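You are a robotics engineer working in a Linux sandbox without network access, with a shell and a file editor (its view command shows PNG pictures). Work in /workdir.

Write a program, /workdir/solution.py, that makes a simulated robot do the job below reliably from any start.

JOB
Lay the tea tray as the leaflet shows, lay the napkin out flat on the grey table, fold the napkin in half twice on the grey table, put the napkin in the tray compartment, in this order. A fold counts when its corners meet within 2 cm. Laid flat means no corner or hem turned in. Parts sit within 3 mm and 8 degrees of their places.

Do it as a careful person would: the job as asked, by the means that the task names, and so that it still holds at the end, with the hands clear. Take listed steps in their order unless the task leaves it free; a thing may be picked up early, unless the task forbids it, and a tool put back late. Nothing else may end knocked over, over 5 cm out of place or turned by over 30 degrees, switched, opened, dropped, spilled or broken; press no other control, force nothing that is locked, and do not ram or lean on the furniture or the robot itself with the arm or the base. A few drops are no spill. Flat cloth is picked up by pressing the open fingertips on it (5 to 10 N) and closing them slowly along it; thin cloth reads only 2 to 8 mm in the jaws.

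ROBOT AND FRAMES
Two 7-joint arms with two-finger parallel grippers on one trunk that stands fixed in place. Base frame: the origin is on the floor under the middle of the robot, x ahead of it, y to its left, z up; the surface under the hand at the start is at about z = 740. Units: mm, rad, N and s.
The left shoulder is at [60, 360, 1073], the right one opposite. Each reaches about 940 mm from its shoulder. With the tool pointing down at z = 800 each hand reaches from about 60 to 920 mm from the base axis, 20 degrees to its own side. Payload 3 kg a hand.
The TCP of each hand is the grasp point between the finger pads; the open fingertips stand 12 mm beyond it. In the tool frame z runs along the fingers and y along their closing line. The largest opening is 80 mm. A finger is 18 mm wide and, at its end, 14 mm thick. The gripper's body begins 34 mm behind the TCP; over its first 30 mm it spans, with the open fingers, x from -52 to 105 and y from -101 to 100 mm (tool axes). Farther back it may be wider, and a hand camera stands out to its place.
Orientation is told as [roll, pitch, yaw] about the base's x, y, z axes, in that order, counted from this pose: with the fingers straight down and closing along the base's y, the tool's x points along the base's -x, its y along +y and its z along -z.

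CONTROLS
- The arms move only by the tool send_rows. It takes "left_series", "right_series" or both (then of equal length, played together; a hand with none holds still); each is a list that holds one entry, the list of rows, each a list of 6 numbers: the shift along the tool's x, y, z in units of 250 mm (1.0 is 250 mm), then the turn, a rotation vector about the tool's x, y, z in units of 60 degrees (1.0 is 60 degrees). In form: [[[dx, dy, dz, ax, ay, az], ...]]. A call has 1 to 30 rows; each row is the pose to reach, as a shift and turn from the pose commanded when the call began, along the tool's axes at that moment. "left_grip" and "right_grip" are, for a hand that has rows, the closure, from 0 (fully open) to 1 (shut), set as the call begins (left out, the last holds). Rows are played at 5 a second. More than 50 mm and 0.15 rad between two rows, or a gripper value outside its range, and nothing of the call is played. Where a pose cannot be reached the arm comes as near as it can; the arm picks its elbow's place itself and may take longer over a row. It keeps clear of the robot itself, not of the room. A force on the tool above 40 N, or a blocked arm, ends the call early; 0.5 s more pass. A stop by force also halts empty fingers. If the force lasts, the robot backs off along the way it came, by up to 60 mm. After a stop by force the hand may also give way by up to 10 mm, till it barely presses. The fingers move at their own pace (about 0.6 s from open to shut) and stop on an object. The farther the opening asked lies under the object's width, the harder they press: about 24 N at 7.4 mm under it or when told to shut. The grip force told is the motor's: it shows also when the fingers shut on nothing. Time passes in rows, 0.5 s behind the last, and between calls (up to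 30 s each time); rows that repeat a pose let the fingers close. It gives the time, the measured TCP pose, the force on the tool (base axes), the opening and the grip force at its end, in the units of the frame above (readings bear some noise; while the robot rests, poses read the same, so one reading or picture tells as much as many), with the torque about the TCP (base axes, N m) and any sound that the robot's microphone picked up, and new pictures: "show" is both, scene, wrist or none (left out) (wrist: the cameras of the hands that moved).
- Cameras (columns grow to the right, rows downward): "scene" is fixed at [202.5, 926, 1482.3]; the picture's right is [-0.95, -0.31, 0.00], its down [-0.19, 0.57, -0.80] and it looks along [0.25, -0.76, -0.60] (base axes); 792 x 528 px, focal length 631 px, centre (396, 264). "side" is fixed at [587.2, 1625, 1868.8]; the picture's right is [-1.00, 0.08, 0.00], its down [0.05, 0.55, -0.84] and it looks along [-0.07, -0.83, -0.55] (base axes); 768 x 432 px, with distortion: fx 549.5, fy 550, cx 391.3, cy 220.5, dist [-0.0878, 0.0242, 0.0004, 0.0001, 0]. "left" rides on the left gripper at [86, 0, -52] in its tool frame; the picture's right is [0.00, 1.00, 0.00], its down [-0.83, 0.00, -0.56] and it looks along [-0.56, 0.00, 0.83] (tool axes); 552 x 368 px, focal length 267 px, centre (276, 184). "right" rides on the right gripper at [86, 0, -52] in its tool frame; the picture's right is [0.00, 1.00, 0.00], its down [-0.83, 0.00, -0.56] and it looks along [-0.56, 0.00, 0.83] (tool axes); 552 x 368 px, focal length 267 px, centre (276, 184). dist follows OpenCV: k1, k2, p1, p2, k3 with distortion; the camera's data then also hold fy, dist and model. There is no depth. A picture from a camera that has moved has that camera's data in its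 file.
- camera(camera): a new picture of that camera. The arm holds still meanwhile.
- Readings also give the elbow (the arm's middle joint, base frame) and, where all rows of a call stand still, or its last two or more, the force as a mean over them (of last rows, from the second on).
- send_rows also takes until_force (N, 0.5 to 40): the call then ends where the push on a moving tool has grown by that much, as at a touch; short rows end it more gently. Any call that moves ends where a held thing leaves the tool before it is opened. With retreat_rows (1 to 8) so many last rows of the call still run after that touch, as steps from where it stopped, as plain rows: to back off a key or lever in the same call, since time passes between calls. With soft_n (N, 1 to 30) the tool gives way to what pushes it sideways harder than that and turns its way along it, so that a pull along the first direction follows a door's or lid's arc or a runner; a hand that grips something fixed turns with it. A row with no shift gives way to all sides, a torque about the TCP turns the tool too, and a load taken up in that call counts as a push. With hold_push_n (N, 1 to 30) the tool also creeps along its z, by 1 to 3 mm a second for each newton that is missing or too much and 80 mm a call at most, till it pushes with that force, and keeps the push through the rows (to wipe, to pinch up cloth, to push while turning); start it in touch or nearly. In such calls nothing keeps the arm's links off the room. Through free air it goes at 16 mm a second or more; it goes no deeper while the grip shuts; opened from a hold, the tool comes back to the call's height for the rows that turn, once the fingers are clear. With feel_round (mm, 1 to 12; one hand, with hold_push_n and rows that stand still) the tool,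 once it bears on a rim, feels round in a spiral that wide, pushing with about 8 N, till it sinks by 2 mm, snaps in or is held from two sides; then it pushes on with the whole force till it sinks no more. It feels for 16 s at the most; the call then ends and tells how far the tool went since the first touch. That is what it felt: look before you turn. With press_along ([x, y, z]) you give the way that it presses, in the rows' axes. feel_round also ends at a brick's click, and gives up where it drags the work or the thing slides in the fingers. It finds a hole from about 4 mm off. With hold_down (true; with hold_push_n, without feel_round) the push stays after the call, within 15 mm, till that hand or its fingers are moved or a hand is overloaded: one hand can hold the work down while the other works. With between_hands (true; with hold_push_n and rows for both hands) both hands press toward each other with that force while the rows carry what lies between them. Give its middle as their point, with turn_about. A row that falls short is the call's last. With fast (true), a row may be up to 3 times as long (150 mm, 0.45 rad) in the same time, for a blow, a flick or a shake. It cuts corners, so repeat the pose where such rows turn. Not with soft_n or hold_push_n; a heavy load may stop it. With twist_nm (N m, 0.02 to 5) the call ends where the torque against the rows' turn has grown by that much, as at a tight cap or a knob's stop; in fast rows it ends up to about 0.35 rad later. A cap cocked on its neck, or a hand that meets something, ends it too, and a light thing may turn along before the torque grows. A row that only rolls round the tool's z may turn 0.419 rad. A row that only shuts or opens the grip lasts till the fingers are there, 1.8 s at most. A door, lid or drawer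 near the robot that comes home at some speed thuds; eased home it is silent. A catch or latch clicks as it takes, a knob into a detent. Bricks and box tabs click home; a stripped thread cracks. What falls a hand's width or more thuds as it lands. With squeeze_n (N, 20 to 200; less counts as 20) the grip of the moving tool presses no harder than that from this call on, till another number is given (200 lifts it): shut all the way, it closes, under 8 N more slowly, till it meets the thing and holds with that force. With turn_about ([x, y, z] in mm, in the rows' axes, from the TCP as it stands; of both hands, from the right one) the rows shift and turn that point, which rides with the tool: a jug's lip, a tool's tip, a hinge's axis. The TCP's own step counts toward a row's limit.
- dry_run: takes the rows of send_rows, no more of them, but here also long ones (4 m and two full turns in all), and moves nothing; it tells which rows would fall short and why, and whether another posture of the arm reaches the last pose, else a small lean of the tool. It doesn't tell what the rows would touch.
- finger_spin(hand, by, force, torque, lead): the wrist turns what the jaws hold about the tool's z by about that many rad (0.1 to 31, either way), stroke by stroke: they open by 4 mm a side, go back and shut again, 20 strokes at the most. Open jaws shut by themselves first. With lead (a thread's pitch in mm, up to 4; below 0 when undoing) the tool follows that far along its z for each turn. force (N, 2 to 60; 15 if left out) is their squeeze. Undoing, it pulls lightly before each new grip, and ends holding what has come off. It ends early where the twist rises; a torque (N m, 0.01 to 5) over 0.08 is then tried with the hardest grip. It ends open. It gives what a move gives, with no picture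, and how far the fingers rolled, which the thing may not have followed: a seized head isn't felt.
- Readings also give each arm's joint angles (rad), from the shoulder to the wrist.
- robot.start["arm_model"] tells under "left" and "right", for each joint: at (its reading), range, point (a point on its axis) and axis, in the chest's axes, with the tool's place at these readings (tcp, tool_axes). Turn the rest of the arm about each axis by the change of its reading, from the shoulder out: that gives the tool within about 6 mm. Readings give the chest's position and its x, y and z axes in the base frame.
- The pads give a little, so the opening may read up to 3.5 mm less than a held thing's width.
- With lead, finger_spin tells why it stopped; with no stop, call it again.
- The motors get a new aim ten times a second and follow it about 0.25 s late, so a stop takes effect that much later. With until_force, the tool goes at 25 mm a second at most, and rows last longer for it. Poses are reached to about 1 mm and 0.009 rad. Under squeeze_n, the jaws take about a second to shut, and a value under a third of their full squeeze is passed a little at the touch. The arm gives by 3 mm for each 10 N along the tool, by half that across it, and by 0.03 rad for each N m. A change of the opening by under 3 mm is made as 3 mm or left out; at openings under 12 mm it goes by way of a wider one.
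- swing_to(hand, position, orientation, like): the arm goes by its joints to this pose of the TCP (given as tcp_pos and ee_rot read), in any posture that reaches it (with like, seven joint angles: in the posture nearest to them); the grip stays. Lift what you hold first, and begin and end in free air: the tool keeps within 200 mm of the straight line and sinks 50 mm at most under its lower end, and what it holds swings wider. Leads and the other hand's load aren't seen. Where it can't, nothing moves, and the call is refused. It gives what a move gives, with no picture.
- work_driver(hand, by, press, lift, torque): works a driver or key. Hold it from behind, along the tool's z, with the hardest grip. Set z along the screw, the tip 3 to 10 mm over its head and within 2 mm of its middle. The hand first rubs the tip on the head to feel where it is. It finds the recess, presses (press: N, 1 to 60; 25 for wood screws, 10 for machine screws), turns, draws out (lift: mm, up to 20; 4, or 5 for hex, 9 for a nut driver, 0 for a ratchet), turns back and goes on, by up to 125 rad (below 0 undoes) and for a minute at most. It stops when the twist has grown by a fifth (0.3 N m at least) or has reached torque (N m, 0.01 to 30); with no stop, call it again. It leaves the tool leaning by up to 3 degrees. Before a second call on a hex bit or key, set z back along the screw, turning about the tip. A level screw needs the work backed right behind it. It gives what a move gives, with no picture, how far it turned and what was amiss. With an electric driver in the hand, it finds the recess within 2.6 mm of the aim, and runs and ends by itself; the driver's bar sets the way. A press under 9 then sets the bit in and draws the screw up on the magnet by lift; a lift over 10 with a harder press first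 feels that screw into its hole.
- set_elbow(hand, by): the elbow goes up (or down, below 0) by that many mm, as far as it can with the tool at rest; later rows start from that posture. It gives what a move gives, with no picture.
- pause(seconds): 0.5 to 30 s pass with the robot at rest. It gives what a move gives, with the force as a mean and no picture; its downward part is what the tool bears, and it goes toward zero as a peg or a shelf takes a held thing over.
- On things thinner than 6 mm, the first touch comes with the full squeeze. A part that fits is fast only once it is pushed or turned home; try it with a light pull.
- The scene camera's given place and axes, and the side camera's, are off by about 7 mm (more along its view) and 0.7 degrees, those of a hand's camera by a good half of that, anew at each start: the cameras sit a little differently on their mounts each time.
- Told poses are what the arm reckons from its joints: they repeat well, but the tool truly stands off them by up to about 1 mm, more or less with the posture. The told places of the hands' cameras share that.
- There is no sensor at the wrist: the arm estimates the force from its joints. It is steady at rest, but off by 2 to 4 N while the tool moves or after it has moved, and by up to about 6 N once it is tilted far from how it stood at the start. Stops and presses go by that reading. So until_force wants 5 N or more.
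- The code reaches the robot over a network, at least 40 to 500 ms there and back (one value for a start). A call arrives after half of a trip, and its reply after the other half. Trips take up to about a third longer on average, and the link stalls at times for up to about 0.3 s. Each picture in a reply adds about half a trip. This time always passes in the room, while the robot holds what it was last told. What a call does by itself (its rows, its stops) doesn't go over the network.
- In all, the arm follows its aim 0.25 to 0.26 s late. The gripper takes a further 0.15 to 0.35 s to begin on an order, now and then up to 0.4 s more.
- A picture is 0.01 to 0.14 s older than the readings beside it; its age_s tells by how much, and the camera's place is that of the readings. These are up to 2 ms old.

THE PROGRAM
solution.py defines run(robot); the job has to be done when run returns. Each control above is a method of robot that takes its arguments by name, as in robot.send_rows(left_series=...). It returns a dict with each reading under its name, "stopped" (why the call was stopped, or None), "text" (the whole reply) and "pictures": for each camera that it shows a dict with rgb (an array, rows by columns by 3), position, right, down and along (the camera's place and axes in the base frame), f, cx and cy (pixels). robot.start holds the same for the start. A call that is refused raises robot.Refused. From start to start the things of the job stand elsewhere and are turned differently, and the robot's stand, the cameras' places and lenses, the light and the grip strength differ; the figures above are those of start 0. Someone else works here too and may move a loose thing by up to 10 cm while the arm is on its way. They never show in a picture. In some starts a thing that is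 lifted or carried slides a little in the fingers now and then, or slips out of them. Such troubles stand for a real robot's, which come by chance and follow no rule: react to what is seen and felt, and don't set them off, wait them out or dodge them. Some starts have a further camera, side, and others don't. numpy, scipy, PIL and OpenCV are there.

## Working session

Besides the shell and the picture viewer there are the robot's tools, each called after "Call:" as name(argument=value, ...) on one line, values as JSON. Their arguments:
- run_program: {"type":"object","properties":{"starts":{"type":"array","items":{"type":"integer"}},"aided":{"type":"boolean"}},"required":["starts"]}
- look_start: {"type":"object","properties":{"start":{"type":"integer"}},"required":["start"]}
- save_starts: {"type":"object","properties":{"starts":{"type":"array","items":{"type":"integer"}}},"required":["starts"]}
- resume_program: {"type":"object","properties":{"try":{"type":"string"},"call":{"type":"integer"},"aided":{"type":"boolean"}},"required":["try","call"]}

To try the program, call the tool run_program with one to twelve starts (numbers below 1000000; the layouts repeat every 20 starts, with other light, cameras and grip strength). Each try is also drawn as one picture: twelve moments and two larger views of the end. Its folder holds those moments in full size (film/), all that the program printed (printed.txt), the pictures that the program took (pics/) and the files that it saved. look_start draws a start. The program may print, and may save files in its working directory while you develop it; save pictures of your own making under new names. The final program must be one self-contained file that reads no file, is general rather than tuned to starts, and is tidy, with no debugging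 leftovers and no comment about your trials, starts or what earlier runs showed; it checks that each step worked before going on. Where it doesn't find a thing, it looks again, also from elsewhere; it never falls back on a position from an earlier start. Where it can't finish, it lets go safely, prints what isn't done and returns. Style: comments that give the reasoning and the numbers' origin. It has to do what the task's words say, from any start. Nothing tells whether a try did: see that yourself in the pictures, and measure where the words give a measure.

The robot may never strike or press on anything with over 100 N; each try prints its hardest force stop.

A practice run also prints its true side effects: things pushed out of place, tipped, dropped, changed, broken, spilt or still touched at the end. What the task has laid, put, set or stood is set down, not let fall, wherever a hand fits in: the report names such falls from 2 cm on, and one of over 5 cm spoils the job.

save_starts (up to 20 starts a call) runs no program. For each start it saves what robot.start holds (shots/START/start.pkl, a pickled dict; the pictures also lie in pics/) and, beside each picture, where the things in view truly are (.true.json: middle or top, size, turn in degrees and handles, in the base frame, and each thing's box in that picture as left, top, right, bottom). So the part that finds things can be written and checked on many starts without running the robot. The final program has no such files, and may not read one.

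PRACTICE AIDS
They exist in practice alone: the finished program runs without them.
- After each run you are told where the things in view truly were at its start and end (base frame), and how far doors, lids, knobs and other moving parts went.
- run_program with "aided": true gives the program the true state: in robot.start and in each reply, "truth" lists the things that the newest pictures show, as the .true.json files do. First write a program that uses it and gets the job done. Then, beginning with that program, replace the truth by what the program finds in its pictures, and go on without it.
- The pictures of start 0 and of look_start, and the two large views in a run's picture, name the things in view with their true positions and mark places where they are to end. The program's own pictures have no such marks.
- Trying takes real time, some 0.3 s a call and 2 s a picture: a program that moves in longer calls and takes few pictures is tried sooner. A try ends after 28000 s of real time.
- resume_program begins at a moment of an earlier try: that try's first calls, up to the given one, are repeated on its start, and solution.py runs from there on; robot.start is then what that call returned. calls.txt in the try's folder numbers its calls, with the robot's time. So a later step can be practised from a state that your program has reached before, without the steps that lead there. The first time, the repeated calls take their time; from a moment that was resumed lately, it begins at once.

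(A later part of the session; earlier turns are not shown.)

```bash
cd /workdir; sed -n 420,440p src/cloth.py; cat src/cloth_eye.py src/job.py src/dev.py src/xl.py; cat /tmp/e7.py
```

```text
                sheet = self.look()
                if sheet.spread < 1.3 * 0.5 ** number:
                    break
        return sheet

    def put_away(self, sheet):
        room = self.room
        room.overview()
        self.attempt(self.stow, sheet)
        self.go({}, 80)
        middle = apply(room.tray, COMPARTMENT)
        sheet = Sheet(room.look_round(RIGHT, middle, 250), middle[:2], middle[2])
        dbg(seen(sheet, 2))


# ---------------------------------------------------------------- seeing the napkin

NAPKIN, PITCH = 315.0, 52.5  # length of its sides, and the distance between its pale stripes
Flaw = namedtuple("Flaw", "hem width spot outward")
DIAGONALS = vec([1, 1], [-1, 1], [-1, -1], [1, -1])  # far left, near left, near right, far right
Corner = namedtuple("Corner", "tip inward sure")


def line_through(points):
    """A point and the direction of the best line through these points, and how far they stray from it."""
    middle = points.mean(0)
    _, spread, axes = np.linalg.svd(points - middle, full_matrices=False)
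    return middle, axes[0] * np.sign(axes[0] @ (points[-1] - points[0])), spread[1] / np.sqrt(len(points))


class Sheet:
    """The napkin as it lies, from views on either side of it."""

    def __init__(self, views, middle, ground=TABLE):
        self.level = ground + 1
        self.chart = chart = Chart(middle, vec(330, 380), 1.0)
        yellow = [chart.lay(view, view.colour("yellow"), self.level) for view in views]
        # What stands up shows at a different place in each view, so only what all of them show is under the cloth.
        mask = grown(grown(mean_seen(np.where(np.isnan(yellow), np.nan, np.greater(yellow, 0.5))) > 0.9, 7), -7)
        contours = cv2.findContours(mask.astype(np.uint8), cv2.RETR_EXTERNAL, cv2.CHAIN_APPROX_NONE)[0]
        if max(map(cv2.contourArea, contours), default=0) < 0.05 * NAPKIN ** 2:  # a heap covers a quarter
            raise Failed("the napkin is not to be seen")
        contour = max(contours, key=cv2.contourArea)
        self.mask = cv2.drawContours(np.zeros(mask.shape, np.uint8), [contour], 0, 1, -1) > 0
        ring = ndimage.gaussian_filter1d(contour[:, 0, ::-1] * chart.cell + chart.origin, 1.5, axis=0, mode="wrap")
        walked = np.cumsum(norm(ring - np.roll(ring, 1, 0)))
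        self.outline = np.column_stack([np.interp(np.arange(1, walked[-1]), walked, column) for column in ring.T])  # anticlockwise, 1 mm apart
        self.spread = self.mask.sum() * (chart.cell / NAPKIN) ** 2
        self.middle = chart.points[self.mask].mean(0)
        self.views = views = [view for view in views if view.shows(at(self.middle, self.level))] or views
        self.plain = [np.nanpercentile(chart.lay(view, view.saturation, self.level)[self.mask], 60) for view in views]
        self.depth = ndimage.distance_transform_edt(self.mask)
        self.handles = self.find_handles()
        self.tips = vec(*(corner.tip for corner in self.handles))
        self.skew = norm(self.tips[0] - self.tips[2]) - norm(self.tips[1] - self.tips[3])

    def paleness(self, points, outward):
        """0 on plain yellow, 0.5 on a stripe and 1 on the table, in the two views taken farthest `outward`."""
        points = at(points, self.level)
        order = sorted(zip(self.views, self.plain), key=lambda pair: (
            pair[0].shows(points).mean() > 0.9, pair[0].camera.p[:2] @ outward), reverse=True)
        return np.array([np.clip(1 - sample(view.saturation, view.project(points)) / plain, 0, 1) for view, plain in order[:2]])

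    def corner_at(self, index):
        """The corner that the outline makes here, and how sure it is that this is one of the napkin's own.

        Those are square and plain, and along their hems the first stripe comes after a whole pitch.
        """
        tip = self.outline[index]
        ahead, back = (line_through(self.outline.take(index + way * np.arange(3, 18), 0, mode="wrap"))[1] for way in (1, -1))
        angle = (bearing(back) - bearing(ahead)) % (2 * np.pi)
        inward, striped, plain = heading(bearing(ahead) + angle / 2), [], []
        for way in (1, -1):
            start, along, stray = line_through(self.outline.take(index + way * np.arange(8, 48), 0, mode="wrap"))
            within, start = way * across(along), start + along * ((tip - start) @ along)
            hem = self.paleness(start + np.arange(9, 60)[:, None, None] * along + vec(9, 11, 13)[:, None] * within, -within).mean(-1).min(0)
            striped.append(np.clip((hem[36:].max() - hem[:29].max()) / 0.3, -1, 1) * np.clip(2.5 - stray, 0, 1))
            cell = self.paleness(start + box(range(9, 30, 2), range(9, 20, 2)) @ vec(along, within), -along - within)
            plain.append(np.clip(1.5 - cell.max(1).min() / 0.25, 0, 1))
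        sure = np.max(np.multiply(striped, plain) * np.minimum(1 + np.flip(striped), 1)) * np.clip((2.35 - angle) / 0.45, 0, 1)
        return Corner(tip, inward, max(sure, 0.6 * np.clip((1.45 - angle) / 0.3, 0, 1)))

    def corners(self):
        """Where the outline turns most sharply, anticlockwise."""
        ahead, back = (bearing(np.roll(self.outline, -14 * way, 0) - self.outline) for way in (1, -1))
        angles = (back - ahead) % (2 * np.pi)
        sharpest = angles == ndimage.minimum_filter1d(angles, 25, mode="wrap")
        return [self.corner_at(index) for index in np.flatnonzero(sharpest & (angles < 2.95))]

    def find_handles(self):
        """Four corners to spread it by, in the order of DIAGONALS: those that span most, by preference its own."""
        corners = self.corners()
        tips, _, sure = map(np.array, zip(*corners))
        fours = np.array(list(itertools.combinations(range(len(corners)), 4)))
        a, b, c, d = tips[fours.T]
        four = fours[np.argmax(np.sum(across(c - a) * (d - b), 1) * np.prod(1 + 0.6 * sure[fours], 1))]
        four = max((np.roll(four, k) for k in range(4)), key=lambda order: np.sum(tips[order] * DIAGONALS))
        return [corners[k] for k in four]

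    def foothold(self, point, depth=12):
        """The nearest spot that is at least `depth` within the outline."""
        spots = self.chart.points[self.depth > depth]
        return spots[norm(spots - point).argmin()]

    def mirror_line(self, side, spare):
        """Points along the fold that halves the side after corner `side`, leaving that corner's half `spare` longer."""
        a, b, c, d = np.roll(self.tips, -side, 0)
        breadth, length = a + d - b - c, c + d - a - b
        line = unit(norm(length) * length - norm(breadth) * across(breadth))
        return self.tips.mean(0) - spare * across(line) + np.arange(-200, 200)[:, None] * line

    def flaws(self):
        """Places on the outline where cloth is missing: between the hem and its first stripe, or from the width."""
        depths = np.arange(-40, 400)
        for a, b, c, d in (np.roll(self.tips, -side, 0) for side in range(4)):
            steps = np.arange(4, max(norm(b - a) - 3, 5), 3)
            shares = steps[:, None] / norm(b - a)
            ways = unit((1 - shares) * (d - a) + shares * (c - b))
            strip = (a + shares * (b - a))[:, None] + depths[:, None] * ways[:, None]
            cloth = self.chart.read(self.mask, strip) > 0.5
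            pale = ndimage.uniform_filter(self.paleness(strip[:, :180], -ways.mean(0)).mean(0), (7, 3), mode="nearest")
            edges = np.minimum(cloth.argmax(1), 110)
            hems = PITCH - 15 - vec(*(profile[edge + 15:edge + 64].argmax() for profile, edge in zip(pale, edges)))
            hems -= np.clip(np.percentile(hems, 30), -3, 3)  # the pattern is 2.5 mm off the napkin's middle
            widths = (NAPKIN - len(depths) + edges + cloth[:, ::-1].argmax(1)) * (np.minimum(steps, steps[::-1]) > 30)
            yield from (Flaw(hem, width, points[edge], -way)
                        for hem, width, points, edge, way in zip(hems, widths, strip, edges, ways) if hem > 7 or width > 9)


def run(robot):
    room = Room(robot)
    tea_set, cloth = TeaSet(room), Cloth(room)
    try:
        room.survey()
        room.overview()
        cloth.clear_tray()
        tea_set.lay()
        dbg("STAGE laid", SPY.n)
        cloth.make_room()
        cloth.put_away(cloth.fold_twice())
        cloth.return_board()
        room.overview()
        for part in (LID, CUP):
            tea_set.check(part)
        cloth.go({}, 80)
    except Failed as failure:
        dbg("GIVEUP", failure)
        print("Not done:", failure)

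# ---- dev harness
import pickle as _pk, time as _tm, traceback as _tb
np.set_printoptions(suppress=True,precision=1,linewidth=220)
_out=open('out.txt','w')
def dbg(*a):
    _out.write(' '.join(('%.3g'%x if abs(x)<100 else '%.1f'%x) if isinstance(x,(float,np.floating)) else str(x) for x in a)+'\n'); _out.flush()
class Spy:
    def __init__(s,robot):
        s._r=robot; s.Refused=robot.Refused; s.log=[]; s.n=0; s.tag=''; s.truth={}
        s.start=robot.start
        if 'left_tcp_pos' not in s.start: s.start=robot.pause(seconds=0.5); s.n+=1
        s.state=s.start; s._t(s.start); s.t0=_tm.time(); s.tl=_tm.process_time()
    def _t(s,r):
        for t in r.get('truth') or []: s.truth[t['name']]=t
    def __getattr__(s,name):
        f=getattr(s._r,name)
        def g(**k):
            cpu=_tm.process_time()-s.tl
            try: r=f(**k)
            except s.Refused as e:
                s.n+=1; dbg('  #%d'%s.n,name,'REFUSED',str(e)[:300]); s.tl=_tm.process_time(); raise
            s.n+=1; s._t(r)
            if 'clock' in r: s.state={a:b for a,b in r.items() if a not in('pictures','truth','text')}
            txt=''
            if 'clock' in r:
                for h in HANDS:
                    if h+'_series' in k or k.get('hand')==h or name=='pause':
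                        txt+=' %s%s%s w%.1f F%s'%(h[0].upper(),np.round(r[h+'_tcp_pos'],1).tolist(),np.round(r[h+'_ee_rot'],2).tolist(),r[h+'_width'],r.get(h+'_mean force',r[h+'_force']))
                txt=txt.replace(', ',',')+' t%.1f'%r['clock']
            ex={a:b for a,b in k.items() if 'series' not in a and a not in('position','orientation')}
            bad={a:b for a,b in r.items() if 'reach' in a or 'short' in a or 'sound' in a or 'heard' in a or 'micro' in a}
            dbg('  #%d'%s.n,name,ex or '',txt,r['stopped'] or '',bad or '','rt%.0f'%(_tm.time()-s.t0),'cpu%.1f'%cpu if cpu>.5 else '')
            for c,p in (r.get('pictures') or {}).items():
                s.log.append(('#%d %s'%(s.n,s.tag),{'pictures':{c:p},'state':s.state,'truth':r.get('truth')}))
            s.tl=_tm.process_time()
            return r
        return g
    def nap(s):
        t=s.truth['napkin']; c=np.array(t['own_corners'])
        dbg('NAP',c.astype(int).tolist(),t['lies_open'],t['top_z'],norm(c-np.roll(c,-1,0)),{k:v for k,v in t.items() if k not in('name','centre','corners','own_corners','lies_open','top_z','box')} or ''); return c
_run=run
def run(robot):
    global SPY
    SPY=Spy(robot)
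    try: _run(SPY)
    except Exception:
        dbg(_tb.format_exc()); print(_tb.format_exc()[-80:])
    finally: _pk.dump(SPY.log,open('log.pkl','wb'))
_NAMES={'teapot':'clay teapot','infuser':'tea infuser','lid':'teapot lid','saucer':'cup saucer','cup':'tea cup','tray':'tea tray','board':'white parts board','table':'grey table','leaflet':'leaflet'}
def off(thing,pose):
    if pose is None: return 'none'
    n=thing if isinstance(thing,str) else thing.name; t=SPY.truth.get(_NAMES[n])
    c=pose.p if isinstance(thing,str) else apply(pose,thing.middle)
    y=np.degrees(bearing(pose.R[:,0])); tl=np.degrees(tilt_of(pose))
    if not t: return '@%s y%.0f t%.0f'%(c,y,tl)
    e=c-vec(*t.get('centre',t.get('top')))
    return '@%s err%s'%(c.round().astype(int),e[:2] if isinstance(thing,str) else e)+(' y%.1f/%.0f'%(y,t['yaw']) if n in('teapot','tray','leaflet') else '')+('' if isinstance(thing,str) else ' t%.1f/%.0f'%(tl,t['tilt']))

import os as _os
START=int(_os.getcwd().split('start')[-1]) if 'start' in _os.getcwd() else 0
VARIANT=START//20%2
_NS=[0]
def seen(s,k=4):
    for i in range(1,k+1): SPY.log[-i]=(SPY.log[-i][0].strip()+' top%d.'%_NS[0],SPY.log[-i][1])
    dbg('SEE',_NS[0],'call',SPY.n,'spread',s.spread,[(k.tip.round().astype(int).tolist(),round(float(k.sure),2)) for k in s.handles]); _NS[0]+=1
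    if 'napkin' in SPY.truth:
        c=SPY.last=SPY.nap()
        if 'lead' in SPY.__dict__: dbg(rel())
    return ''
def rel():
    c=np.array(SPY.truth['napkin']['own_corners']); lead=SPY.lead; d=c[:,:2]-c[:,:2].mean(0); D=norm(c[:,None]-c)
    if D.max()>250: return 'REL1 %s %s'%tuple((vec(-lead,across(lead))@(c[a]-c[b])[:2]).round().astype(int).tolist() for a,b in(((1,0),(2,3)) if D[0,1]<D[0,3] else ((3,0),(2,1))))
    return 'REL back %s side %s max %.0f top %.0f open %s'%((-d@lead).round().astype(int).tolist(),(d@across(lead)).round().astype(int).tolist(),D.max(),SPY.truth['napkin']['top_z'],SPY.truth['napkin']['lies_open'])
def pic(room,h,tag):
    if not SPY.truth: return ''
    SPY.tag=tag; room.robot.camera(camera=h); SPY.tag=''
    return 'PIC %s w %s %s'%(tag,room.width(h),rel())
def shut(room,paths,spot,lead):
    SPY.lead=lead; [pic(room,h,'shut') for h in paths]
    d=(np.array(SPY.truth['napkin']['own_corners'])-SPY.last)[:,:2] if SPY.truth else np.zeros((4,2))
    dbg('SHUT0',((SPY.last[:,:2]-fingertips(min((room.pose(h) for h in paths),key=lambda p:norm(p.p-SPY.last.mean(0)))))@lead).round().astype(int).tolist()) if SPY.truth else 0
    return 'SHUT %s off %s w %s draw %s lat %s'%([h[0] for h in paths],[round(float((fingertips(room.pose(h))-spot)@lead),1) for h in paths],[room.width(h) for h in paths],(d@lead).round().astype(int).tolist(),(d@across(lead)).round().astype(int).tolist())

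import os,re,glob,json
START=int(os.getcwd().split('start')[-1]) if 'start' in os.getcwd() else 0
def setup(robot,parts=True):
    room=Room(robot)
    for f in sorted(glob.glob('/workdir/runs/*_start%d/out.txt'%START)):
        for l in open(f):
            if l.startswith('MOUNT'): room.mount[l.split()[1]]=vec(*re.search(r'\[(.*?)\]',l).group(1).split())/[1,1,1,57,57,57]
    if len(room.mount)<2: room.mount={}; room.survey()
    else:
        for h in HANDS: dbg('MOUNT',h,room.mount[h]*[1,1,1,57,57,57])
    T=json.load(open('/workdir/truth.json'))[str(START%20)]
    P=lambda n,dy=0:Pose(at(T[n].get('centre',T[n].get('top')),740),turn(np.radians(T[n]['yaw']+dy)*UP))
    room.table=P('grey table',-90); room.tray=P('tea tray'); room.leaflet=P('leaflet',90)
    if 'white parts board' in T: room.board=P('white parts board',90)
    if parts:
        for p in SEATS:
            if parts==2: room.parts[p]=room.seat(p)
            elif _NAMES[p.name] in T: room.parts[p]=shifted(P(_NAMES[p.name]),8*UP)
    room.napkin=vec(T['napkin']['centre']); c=Cloth(room)
    c.choose_place()
    return room,c
def home(room):
    for h in HANDS: room.swing(h,LOOKOUT[h])
def variant():
    if 'm_start' in os.getcwd(): return 0
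    k=int(open('/workdir/v/variant').read()); open('/workdir/v/variant','w').write(str(k+1)); dbg('VARIANT',k); return k
def run(robot):
    global DOUBLE_OPENING
    room,c=setup(robot,True); DOUBLE_OPENING,G,H=[(70,46,8),(66,38,7),(70,46,8),(66,38,7)][variant()]
    def pinch(paths,opening,push):
        c.press(paths,opening,push)
        room.rest(paths,2,opening=G,hold_push_n=push); dbg(shut(room,paths,oc,L[0]))
        room.move({h:[shifted(p[0],z*UP) for z in (-2,-1,0,1,H,H)] for h,p in paths.items()})
        room.rest(paths,4,opening=0)
    c.pinch=pinch
    sheet=c.look(); oc=SPY.last[:,:2].mean(0); ml=sheet.mirror_line; L=[0]
    def mirror(side,spare):
        l=ml(side,spare); L[0]=n=across(l[1]-l[0]); return l+n*((oc-l[0])@n)
    sheet.mirror_line=mirror
    c.attempt(c.fold,sheet,2); dbg(pic(room,LEFT,'end'),pic(room,RIGHT,'end')[:0])
```

```bash
cd /workdir; cat src/core.py; cat rr.sh rel.sh hang.py lg.sh
```

```text
import itertools
from collections import Counter, namedtuple

import cv2
import numpy as np
from scipy import ndimage
from scipy.optimize import least_squares
from scipy.spatial import cKDTree
from scipy.spatial.transform import Rotation

# ---------------------------------------------------------------- geometry

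LEFT, RIGHT = HANDS = ("left", "right")
OTHER = {LEFT: RIGHT, RIGHT: LEFT}
SIDE = {LEFT: 1.0, RIGHT: -1.0}
UP = np.array([0.0, 0.0, 1.0])
FINGERS_DOWN = np.diag([-1.0, 1.0, -1.0])  # tool axes at roll = pitch = yaw = 0
TABLE = 740.0  # height of the table top, as told
Pose = namedtuple("Pose", "p R")


class Failed(Exception):
    """A step that cannot be completed; the text says why."""


def vec(*values):
    return np.array(values, float)


def norm(v):
    return np.linalg.norm(v, axis=-1)


def unit(v):
    return v / np.maximum(norm(v), 1e-9)[..., None]


def wrap(angle):
    return (angle + np.pi) % (2 * np.pi) - np.pi


def heading(angle):
    return np.stack([np.cos(angle), np.sin(angle)], -1)


def bearing(v):
    return np.arctan2(v[..., 1], v[..., 0])


def across(v):
    """The level vector v turned a quarter turn to its left."""
    return np.stack([-v[..., 1], v[..., 0]], -1)


def at(xy, z):
    xy = np.asarray(xy, float)[..., :2]
    return np.concatenate([xy, np.broadcast_to(z, xy.shape[:-1])[..., None]], -1)


def turn(rotation_vector):
    return Rotation.from_rotvec(rotation_vector).as_matrix()


def tipped(lean):
    """Rotation that tips the vertical toward `lean`, by the length of `lean` in rad."""
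    return turn([-lean[1], lean[0], 0.0])


def lean_of(axis):
    return heading(bearing(axis)) * np.arccos(np.clip(axis[2], -1, 1))


def attitude(yaw, lean=(0.0, 0.0)):
    """Tool axes: fingers down, turned by `yaw`, then the wrist tipped toward `lean`."""
    return tipped(lean) @ turn(yaw * UP) @ FINGERS_DOWN


def shifted(pose, by):
    return Pose(pose.p + by, pose.R)


def drawn_back(pose, by):
    return shifted(pose, -by * pose.R[:, 2])


# ---------------------------------------------------------------- arms

SHOULDER = {hand: vec(60, 360 * SIDE[hand], 1073) for hand in HANDS}
# From arm_model: the wrist lies 207 mm behind the TCP, and the last joint turns
# 2.86 rad either way from a middle that is 0.785 rad inward of the arm's bearing.
WRIST_BACK, YAW_SPAN, YAW_MIDDLE = 207.0, 2.86, 0.785
TIP = 12.0  # fingertips beyond the TCP


def yaw_and_lean(hand, pose):
    """Inverse of attitude(), with the yaw unwrapped into the last joint's range.

    Also gives how far that yaw is from the middle of the range.
    """
    lean = lean_of(-pose.R[:, 2])
    yaw = bearing((tipped(lean).T @ pose.R @ FINGERS_DOWN)[:, 0])
    wrist = pose.p - WRIST_BACK * pose.R[:, 2]
    middle = bearing(wrist - SHOULDER[hand]) - SIDE[hand] * YAW_MIDDLE
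    return middle + wrap(yaw - middle), lean, abs(wrap(yaw - middle))


def wrist_of(hand, pose):
    """Where the forearm ends, and how steeply it runs down to there with the elbow up.

    From arm_model: the upper arm is 327 mm long, the forearm 393 mm, and it ends 88 mm off the tool's axis.
    """
    z, out = pose.R[:, 2], drawn_back(pose, WRIST_BACK).p - SHOULDER[hand]
    radial = unit(at(out, 0))
    wrist = out - 88 * unit(radial - (radial @ z) * z)
    span = np.clip(norm(wrist), 100, 719)
    return SHOULDER[hand] + wrist, np.arccos((span ** 2 + 393 ** 2 - 327 ** 2) / (2 * 393 * span)) - np.arcsin(unit(wrist)[2])


def comfort(hand, pose):
    """How far within the arm's reach a pose is: below 0 it is out of reach, from 1 on easy.

    The elbow's range lets the wrist be 213 to 719 mm from the shoulder. The wrist
    bends back by 0.58 rad from the forearm's end, which is itself bent by 0.21 rad.
    """
    (wrist, slope), z = wrist_of(hand, pose), pose.R[:, 2]
    out = wrist - SHOULDER[hand]
    bend = np.arctan2(-z[2], unit(at(out, 0)) @ z) - slope - 0.21
    return min((norm(out) - 225) / 60, (700 - norm(out)) / 60, (bend + 0.45) / 0.3,
               (YAW_SPAN - 0.2 - yaw_and_lean(hand, pose)[2]) / 0.6, 1)


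def between(hand, a, b, shares):
    """Poses part of the way from a to b, turning the way round that the last joint allows."""
    (yaw_a, lean_a, _), (yaw_b, lean_b, _) = yaw_and_lean(hand, a), yaw_and_lean(hand, b)
    return [Pose(a.p + s * (b.p - a.p), attitude(yaw_a + s * (yaw_b - yaw_a), lean_a + s * (lean_b - lean_a)))
            for s in shares]


def rows_needed(hand, a, b, step):
    (yaw_a, lean_a, _), (yaw_b, lean_b, _) = yaw_and_lean(hand, a), yaw_and_lean(hand, b)
    angle = np.hypot(abs(yaw_b - yaw_a) + 0.4 * norm(lean_b - lean_a), norm(lean_b - lean_a))
    return int(max(norm(b.p - a.p) / step, angle / 0.14)) + 1  # a row may turn 0.15 rad


class Arms:
    """Moves the two hands through poses given in the base frame."""

    def __init__(self, robot):
        self.robot = robot
        self.reading = robot.start

    def pose(self, hand):
        R = Rotation.from_euler("xyz", self.reading[hand + "_ee_rot"]).as_matrix() @ FINGERS_DOWN
        return Pose(vec(*self.reading[hand + "_tcp_pos"]), R)

    def width(self, hand):
        return self.reading[hand + "_width"]

    def force(self, hand):
        return vec(*self.reading.get(hand + "_mean force", self.reading[hand + "_force"]))

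    def series(self, paths):
        arguments = {}
        for hand, path in paths.items():
            now = self.pose(hand)
            arguments[hand + "_series"] = [[
                [*(now.R.T @ (pose.p - now.p) / 250),
                 *(Rotation.from_matrix(now.R.T @ pose.R).as_rotvec() / (np.pi / 3))] for pose in path]]
        return arguments

    def play(self, paths, opening=None, **options):
        """One call of send_rows. True if it was neither stopped nor fell short."""
        arguments = self.series(paths)
        if opening is not None:
            arguments.update({hand + "_grip": float(np.clip(1 - opening / 80, 0, 1)) for hand in paths})
        self.reading = self.robot.send_rows(**arguments, **options)
        return self.reading["stopped"] is None and not any("out of reach" in key for key in self.reading)

    def trace(self, goals, step):
        """Rows through each hand's waypoints; the hands pass their waypoints together."""
        goals = {hand: [goal] if isinstance(goal, Pose) else list(goal) for hand, goal in goals.items()}
        paths = {hand: [self.pose(hand)] for hand in goals}
        for leg in zip(*goals.values()):
            count = max(rows_needed(hand, paths[hand][-1], goal, step) for hand, goal in zip(goals, leg))
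            for hand, goal in zip(goals, leg):
                paths[hand] += between(hand, paths[hand][-1], goal, np.arange(1, count + 1) / count)
        return {hand: path[1:] for hand, path in paths.items()}

    def move(self, goals, step=47.0, opening=None, **options):
        """Straight moves of `step` mm a row (50 allowed), in calls of 30 rows."""
        paths = self.trace(goals, step)
        for start in range(0, len(next(iter(paths.values()))), 30):
            if not self.play({hand: path[start:start + 30] for hand, path in paths.items()}, opening, **options):
                return False
        return True

    def shift(self, hands, by, **options):
        return self.move({hand: shifted(self.pose(hand), by) for hand in hands}, **options)

    def rest(self, hands, rows, **options):
        return self.play({hand: [self.pose(hand)] * rows for hand in hands}, **options)

    def swing(self, hand, goal):
        """By the joints to `goal`, in the posture nearest to the plain one with the elbow up."""
        azimuth, yaw = bearing(goal.p - SHOULDER[hand]), yaw_and_lean(hand, goal)[0]
        try:
            self.reading = self.robot.swing_to(
                hand=hand, position=goal.p.tolist(),
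                like=[-SIDE[hand] * azimuth, 0.3, 0.0, 2.0, 0.0, 0.8, SIDE[hand] * (yaw - azimuth)],
                orientation=Rotation.from_matrix(goal.R @ FINGERS_DOWN).as_euler("xyz").tolist())
        except self.robot.Refused:
            return False
        return self.reading["stopped"] is None
#!/bin/bash
for a in "$@"; do for d in runs/${a}_start*; do echo == ${d#runs/}; ./lg.sh ${d#runs/} 'REL|Err|SHUT|FAIL' | sed 's/ open 0.*//; s/PIC //; s/REL1\? //; s/ off \[[^]]*\]//; s/ lat .*//; s/,//g' | tr -d "'" | tr '\n' '|' | sed 's/|SHUT0/\nSHUT0/g; s/|open w[^|]*//g; s/ top [0-9]*//g'; echo; done; done
#!/bin/bash
for d in runs/$1_start*; do r=${d#runs/}; echo "== $r looks $(grep -c ^SEE $d/out.txt)"; ./lg.sh $r '^REL|SHUT|^FOLD|^STOW|Error|Failed|FAILED' 200 | sed 's/ open.*//; s/[(),]//g; s/ off \[[^]]*\]//; s/ lat .*//' | tr -d "'" | tr '\n' ' ' | sed 's/FOLD/\nF/g; s/STOW/\nS/g' | sed '/^$/d'; echo; done
exec(open('/workdir/lay.py').read())
import sys,glob
np.set_printoptions(linewidth=200)
for d in sorted(glob.glob('/workdir/runs/%s_start*'%sys.argv[1])):
    L=pickle.load(open(d+'/log.pkl','rb')); k=0
    for n,r in L:
        tag=n.split(' ',1)[1]
        if tag.startswith(('hang','down')) and max(r['state']['left_width'],r['state']['right_width'])<15:
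            t=[t for t in r['truth'] if t['name']=='napkin']
            if not t: continue
            c=np.array(t[0]['own_corners']); a=Arms(FR()); a.reading=r['state']
            l,rr=(drawn_back(a.pose(h),-TIP).p for h in HANDS); u=unit(l-rr); m=(l+rr)/2; e=c-m; s=e@u; p=e-s[:,None]*u; w=np.cross(UP,u)
            print(d[-2:],tag,'len',norm(p).round().astype(int),'out',(p@w).round().astype(int),'along',s.round().astype(int),'w',a.width(LEFT),a.width(RIGHT))
#!/bin/bash
# lg.sh RUN_startN [grep pattern]
grep -v '^  #\|   spot' /workdir/runs/$1/out.txt | sed 's/array//g; s/np.float64//g; s/  */ /g; s/\(\.[0-9][0-9]\)[0-9]*/\1/g; s/\[ /[/g' | grep -E "${2:-.}" | cut -c1-${3:-190}
```

```bash
cd /workdir; ./rr.sh 065 066 067 068 069 070 071 073; for r in 065 066 067 068 069 070 071 073; do python3 hang.py $r; done; ./rel.sh 061; cat shown.py crop.py
```

```text
== 065_start24
SHUT0 [-165 158 161 -165]|SHUT [l r] w [4.8 2.7] draw [34 -28 -30 35]|hang w 2.7 back [11 0 -12 2] side [14 0 -6 -8] max 37|down w 2.7 back [25 -9 -15 -1] side [19 -3 -9 -6] max 49|iron w 29.6 back [21 -4 -10 -7] side [19 -4 -10 -6] max 42|end w 29.6 back [21 -4 -10 -7] side [19 -4 -10 -6] max 42|
== 066_start24
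SHUT0 [-165 158 161 -165]|SHUT [l r] w [2.4 3.7] draw [32 -28 -31 35]|hang w 2.4 back [6 -6 -12 13] side [15 -2 -8 -6] max 36|down w 2.4 back [25 -12 -15 2] side [18 -4 -10 -5] max 49|iron w 30.6 back [21 -8 -11 -2] side [17 -2 -8 -7] max 41|end w 30.6 back [21 -8 -11 -2] side [17 -2 -8 -7] max 41|
== 067_start13
SHUT0 [-167 160 158 -165]|SHUT [l r] w [2.5 2.9] draw [27 -27 -30 34]|hang w 2.5 back [14 -14 -25 25] side [6 4 -6 -4] max 49|down w 2.5 back [20 -8 -17 6] side [11 -2 -8 0] max 42|iron w 29.5 back [19 -4 -12 -3] side [12 -2 -9 -1] max 37|end w 29.5 back [19 -4 -12 -3] side [12 -2 -9 -1] max 37|
== 068_start13
SHUT0 [-167 160 158 -165]|SHUT [l r] w [5.2 4.7] draw [29 -28 -30 36]|hang w 2.5 back [9 -13 -21 24] side [5 3 -4 -4] max 45|down w 2.5 back [20 -7 -17 5] side [8 -1 -7 0] max 39|iron w 30.6 back [19 -3 -12 -4] side [10 -1 -7 -2] max 36|end w 30.4 back [19 -3 -13 -3] side [10 -1 -7 -1] max 36|
== 069_start13
SHUT0 [165 -162 -161 163]|SHUT [r l] w [24.8 24.3] draw [-29 25 26 -30]
SHUT0 [163 -164 -163 161]|SHUT [r l] w [24.7 26.1] draw [-29 27 29 -28]
SHUT0 [162 -165 -163 160]|SHUT [r l] w [6.8 2.9] draw [-36 32 39 -36]|hang w 2.9 back [-13 11 16 -14] side [-5 -2 11 -5] max 35|down w 2.9 back [0 7 6 -12] side [-6 2 10 -6] max 24|iron w 29.9 back [4 4 -1 -7] side [-4 -1 7 -2] max 14|end w 29.9 back [4 5 -1 -7] side [-4 -1 6 -2] max 14|
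== 070_start13
SHUT0 [-165 162 161 -163]|SHUT [l r] w [35.5 35.3] draw [23 -21 -21 24]
SHUT0 [-162 165 163 -160]|SHUT [l r] w [35.5 35.1] draw [21 -22 -23 23]
SHUT0 [-163 165 163 -160]|SHUT [l r] w [2.3 2.9] draw [35 -29 -30 42]|hang w 2.3 back [15 -16 -27 28] side [-8 16 4 -12] max 62|down w 2.3 back [7 7 -11 -3] side [-7 15 1 -9] max 26|iron w 30.4 back [2 14 -3 -13] side [-6 15 1 -9] max 36|end w 30.4 back [2 13 -2 -13] side [-6 15 1 -10] max 36|
== 071_start13
SHUT0 [165 -162 -161 163]|SHUT [r l] w [45.7 45.2] draw [-13 10 11 -14]
SHUT0 [162 -165 -164 160]|SHUT [r l] w [2.5 2.2] draw [-13 32 34 -26]|hang w 2.5 back [-8 10 18 -20] side [-16 0 11 5] max 52|down w 2.2 back [24 -3 -7 -14] side [-18 4 11 3] max 44|iron w 30.1 back [26 -3 -12 -11] side [-17 4 10 4] max 48|end w 30.1 back [26 -4 -11 -11] side [-17 4 10 3] max 47|
== 073_start24
SHUT0 [-164 160 163 -164]|SHUT [l r] w [45.2 44.5] draw [13 -11 -11 14]
SHUT0 [-160 163 166 -160]|SHUT [l r] w [2.0 2.7] draw [12 -32 -33 26]|hang w 2.0 back [11 -13 -19 21] side [18 -3 -9 -6] max 54|down w 2.0 back [29 -9 -22 2] side [17 0 -11 -6] max 58|iron w 30.3 back [23 -3 -14 -6] side [22 -3 -14 -5] max 52|end w 30.3 back [23 -3 -13 -6] side [23 -3 -15 -5] max 52|
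24 hang len [157 136 135 132] out [16  5 -7  8] along [-56 -71 -76 -78] w 2.7 2.7
24 down len [158 124 118 132] out [157 123 117 131] along [-54 -75 -82 -78] w 2.7 2.7
24 hang len [156 135 135 135] out [  5  -7 -13  13] along [-56 -73 -79 -76] w 2.4 3.4
24 down len [159 123 119 137] out [158 122 118 136] along [-51 -73 -79 -74] w 2.4 3.4
13 hang len [151 132 133 133] out [ 13 -14 -25  24] along [-67 -68 -77 -76] w 2.5 2.9
13 down len [147 119 110 132] out [146 117 108 131] along [-63 -76 -82 -74] w 2.5 2.9
13 hang len [151 132 133 133] out [  8 -15 -22  23] along [-68 -70 -77 -77] w 2.5 2.7
13 down len [146 119 110 131] out [145 118 109 130] along [-68 -77 -83 -76] w 2.5 2.9
13 hang len [130 135 130 126] out [ 19  -4 -10  21] along [-66 -69 -82 -66] w 2.9 2.9
13 down len [119 126 125 107] out [-118 -125 -124 -106] along [-68 -77 -84 -69] w 2.9 2.9
13 hang len [126 138 134 111] out [ 19 -13 -24  31] along [-92 -69 -81 -97] w 2.3 2.9
13 down len [124 123 106 114] out [123 122 105 113] along [-95 -73 -87 -97] w 2.3 3.1
13 hang len [167 138 133 133] out [  4 -14 -22  17] along [-64 -80 -91 -84] w 2.2 2.5
13 down len [157 129 125 118] out [-156 -128 -124 -117] along [-64 -87 -93 -85] w 2.2 2.5
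24 hang len [165 134 131 134] out [  7 -17 -23  17] along [-65 -85 -91 -89] w 2.0 2.7
24 down len [159 121 109 133] out [158 120 108 132] along [-66 -83 -94 -89] w 2.0 2.7
== 061_start13 looks 9
F 1 lean [0.0 0.0] twist -1.1 0 0 len 299 lead -179.0 SHUT [r l] w [1.8 4.9] draw [-21 -20 13 17] REL1 [5 -2] [9 2] 
F 2 lean [0.28 0.13] twist 0 0 0 len 139 lead 28.4 SHUT [l r] w [4.1 3.1] draw [36 -29 -38 40] REL back [9 1 -8 -3] side [7 2 -8 -1] max 23 top 765 
S -0.47 bite [65.4 64.3 66.1 64.1] [-23.3 -14.3 -0.5 -9.2] SHUT [r] w [4.7] draw [-39 -40 -39 -40] REL back [1 -1 -3 3] side [-8 -1 9 1] max 18 top 769 
== 061_start17 looks 9
F 1 lean [0.0 0.13] twist -1.1 0 0 len 299 lead 179.8 SHUT [r l] w [1.8 1.8] draw [-22 -22 31 15] REL1 [4 -9] [-4 -9] 
F 2 lean [0.13 0.13] twist 0 0 0 len 138 lead 28.7 SHUT [l r] w [2.8 6.4] draw [36 -32 -33 40] REL back [12 -3 -6 -3] side [0 9 -2 -7] max 18 top 763 
S -0.11 bite [67.1 50.2 54.7 60.2] [0.6 2.4 12.8 15. ] SHUT [r] w [4.0] draw [-47 -39 -39 -41] REL back [0 2 -1 0] side [-6 -3 0 9] max 15 top 787 
== 061_start2 looks 16
F 1 lean [0.13 0.0] twist -1.1 0 0 len 304 lead -177.3 SHUT [r l] w [1.9 4.2] draw [-22 -22 15 17] REL1 [0 -4] [6 3] 
F 2 lean [0.13 0.13] twist 0 0 0 len 140 lead 29.5 SHUT [l r] w [2.7 7.6] draw [38 -33 -34 38] REL back [6 3 -2 -7] side [4 2 -5 -2] max 15 top 761 
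S -0.71 bite [65.7 64.7 66.5 60.9] [-12.9 -9. -0.3 1.4] SHUT [r] w [3.8] draw [-40 -40 -41 -41] REL back [-1 -3 -2 7] side [-6 -1 4 2] max 12 top 799 
== 061_start22 looks 19
F 1 lean [0.13 0.0] twist -1.1 0 0 len 299 lead 177.5 SHUT [r l] w [2.0 6.7] draw [-19 -19 16 12] REL1 [6 -4] [1 -5] 
F 2 lean [0.13 0.13] twist 0 0 0 len 137 lead 24.7 SHUT [l r] w [4.5 7.7] draw [37 -30 -34 39] REL back [11 -5 -8 2] side [4 8 -7 -4] max 23 top 761 
S -0.54 bite [74.3 58.9 66.9 72. ] [-0.5 6.7 20.3 11.7] SHUT [r] w [6.1] draw [-37 -41 -37 -39] REL back [-19 4 27 -12] side [-28 -17 62 -17] max 101 top 793 
== 061_start24 looks 8
F 1 lean [0.13 0.0] twist -1.1 0 0 len 297 lead 178.3 SHUT [r l] w [2.0 2.0] draw [-17 -22 16 16] REL1 [8 -1] [10 -3] 
F 2 lean [0.13 0.13] twist 0 0 0 len 138 lead 26.2 SHUT [l r] w [5.1 3.7] draw [32 -32 -37 40] REL back [17 -7 -14 5] side [8 5 -7 -6] max 34 top 771 
S 0.00 bite [71.4 55.9 59.6 72.1] [-20.2 -1.4 11.7 -1.9] SHUT [r] w [5.4] draw [-40 -40 -35 -40] REL back [-1 6 -2 -3] side [-13 1 10 1] max 24 top 779 
== 061_start34 looks 13
FAILED the hands cannot get at the fold 
F 1 lean [0.28 0.13] twist -1.1 35 70 len 300 lead -179.9 SHUT [r l] w [5.8 6.0] draw [-23 -19 17 17] REL1 [4 2] [16 6] 
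F 2 lean [0.28 0.13] twist 0 0 0 len 135 lead -153.3 SHUT [r l] w [7.9 4.1] draw [-37 33 33 -38] REL back [10 1 -9 -2] side [-6 -7 10 3] max 25 top 765 
S 0.26 bite [73.6 66.2 72.2 71.6] [25. 19. -0.1 10.3] SHUT [l] w [3.6] draw [-36 -35 -38 -37] REL back [-17 -13 -6 36] side [19 -8 -21 10] max 54 top 787 
== 061_start38 looks 30
 raise Failed"the napkin does not lie flat" <run_path>.Failed: the napkin does not lie flat 
== 061_start4 looks 14
F 1 lean [0.13 0.13] twist -1.1 0 0 len 297 lead -179.9 SHUT [r l] w [1.8 1.8] draw [-21 -21 16 16] REL1 [3 0] [16 -3] 
F 2 lean [0.13 0.13] twist 0 0 0 len 138 lead 28.2 SHUT [l r] w [3.2 6.8] draw [37 -28 -36 37] REL back [-4 16 -10 -2] side [-3 17 -11 -3] max 37 top 763 
S -0.03 bite [67.3 67.6 68.4 68.6] [-9.6 -36.8 0.2 -10.2] SHUT [r] w [5.8] draw [-40 -34 -41 -39] REL back [0 10 -7 -4] side [6 -23 15 2] max 42 top 765 
# shown.py COLS SCALE RUN_startN:call,call ...  -> v/a.jpg   (pictures by call number)
import sys,pickle
from mont import *
ims=[];lab=[]
for a in sys.argv[3:]:
    run,calls=a.split(':'); L=pickle.load(open('/workdir/runs/'+run.replace('_','_start')+'/log.pkl','rb'))
    for c in calls.split(','):
        for n,r in L:
            k=int(n.split()[0][1:])
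            if c[0].isalpha():
                if not n.split(' ',1)[1].startswith(c): continue
                c0=True
            else: c0=False
            if c0 or ('-' in c and int(c.split('-')[0])<=k<=int(c.split('-')[1])) or ('-' not in c and k==int(c)):
                cam,p=list(r['pictures'].items())[0];im=p['rgb']
                im=im[::-1,::-1] if cam in('left','right') else cv2.resize(im,(552,368),interpolation=cv2.INTER_AREA)
                ims.append(np.ascontiguousarray(im));lab.append(f'{run} {cam} {n}')
mont(ims,int(sys.argv[1]),'v/a.jpg',float(sys.argv[2]),lab)
# crop.py COLS SIZE RUN_N:tags... : crops round the yellow blob -> v/a.jpg
import sys,pickle
from mont import *
ims=[];lab=[];S=int(sys.argv[2])
for a in sys.argv[3:]:
    run,calls=a.split(':'); L=pickle.load(open('/workdir/runs/'+run.replace('_','_start')+'/log.pkl','rb'))
    for c in calls.split(','):
        c,_,sel=c.partition('@')
        m=[(n,r) for n,r in L if (c in n.split(' ',1)[1] if c[0].isalpha() else n.split()[0]=='#'+c)]
        if sel: m=[m[int(k)] for k in sel.split('+') if -len(m)<=int(k)<len(m)]
        for n,r in m:
            cam,p=list(r['pictures'].items())[0];im=np.ascontiguousarray(p['rgb'][::-1,::-1] if cam in('left','right') else p['rgb'])
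            h=cv2.cvtColor(im,cv2.COLOR_RGB2HSV); k=((h[...,0]>17)&(h[...,0]<32)&(h[...,1]>120)).astype(np.uint8); k=cv2.morphologyEx(cv2.morphologyEx(k,cv2.MORPH_OPEN,np.ones((3,3))),cv2.MORPH_CLOSE,np.ones((11,11)))
            nn,_,st,_=cv2.connectedComponentsWithStats(k)
            x,y,w,hh=st[1+st[1:,4].argmax()][:4] if nn>1 else (0,0,552,368)
            s=S/(max(w,hh)*1.2); M=np.array([[s,0,S/2-s*(x+w/2)],[0,s,S/2-s*(y+hh/2)]])
            ims.append(cv2.warpAffine(im,M,(S,S),flags=cv2.INTER_CUBIC));lab.append(f'{run} {n}')
mont(ims,int(sys.argv[1]),'v/a.jpg',1.0,lab)
```

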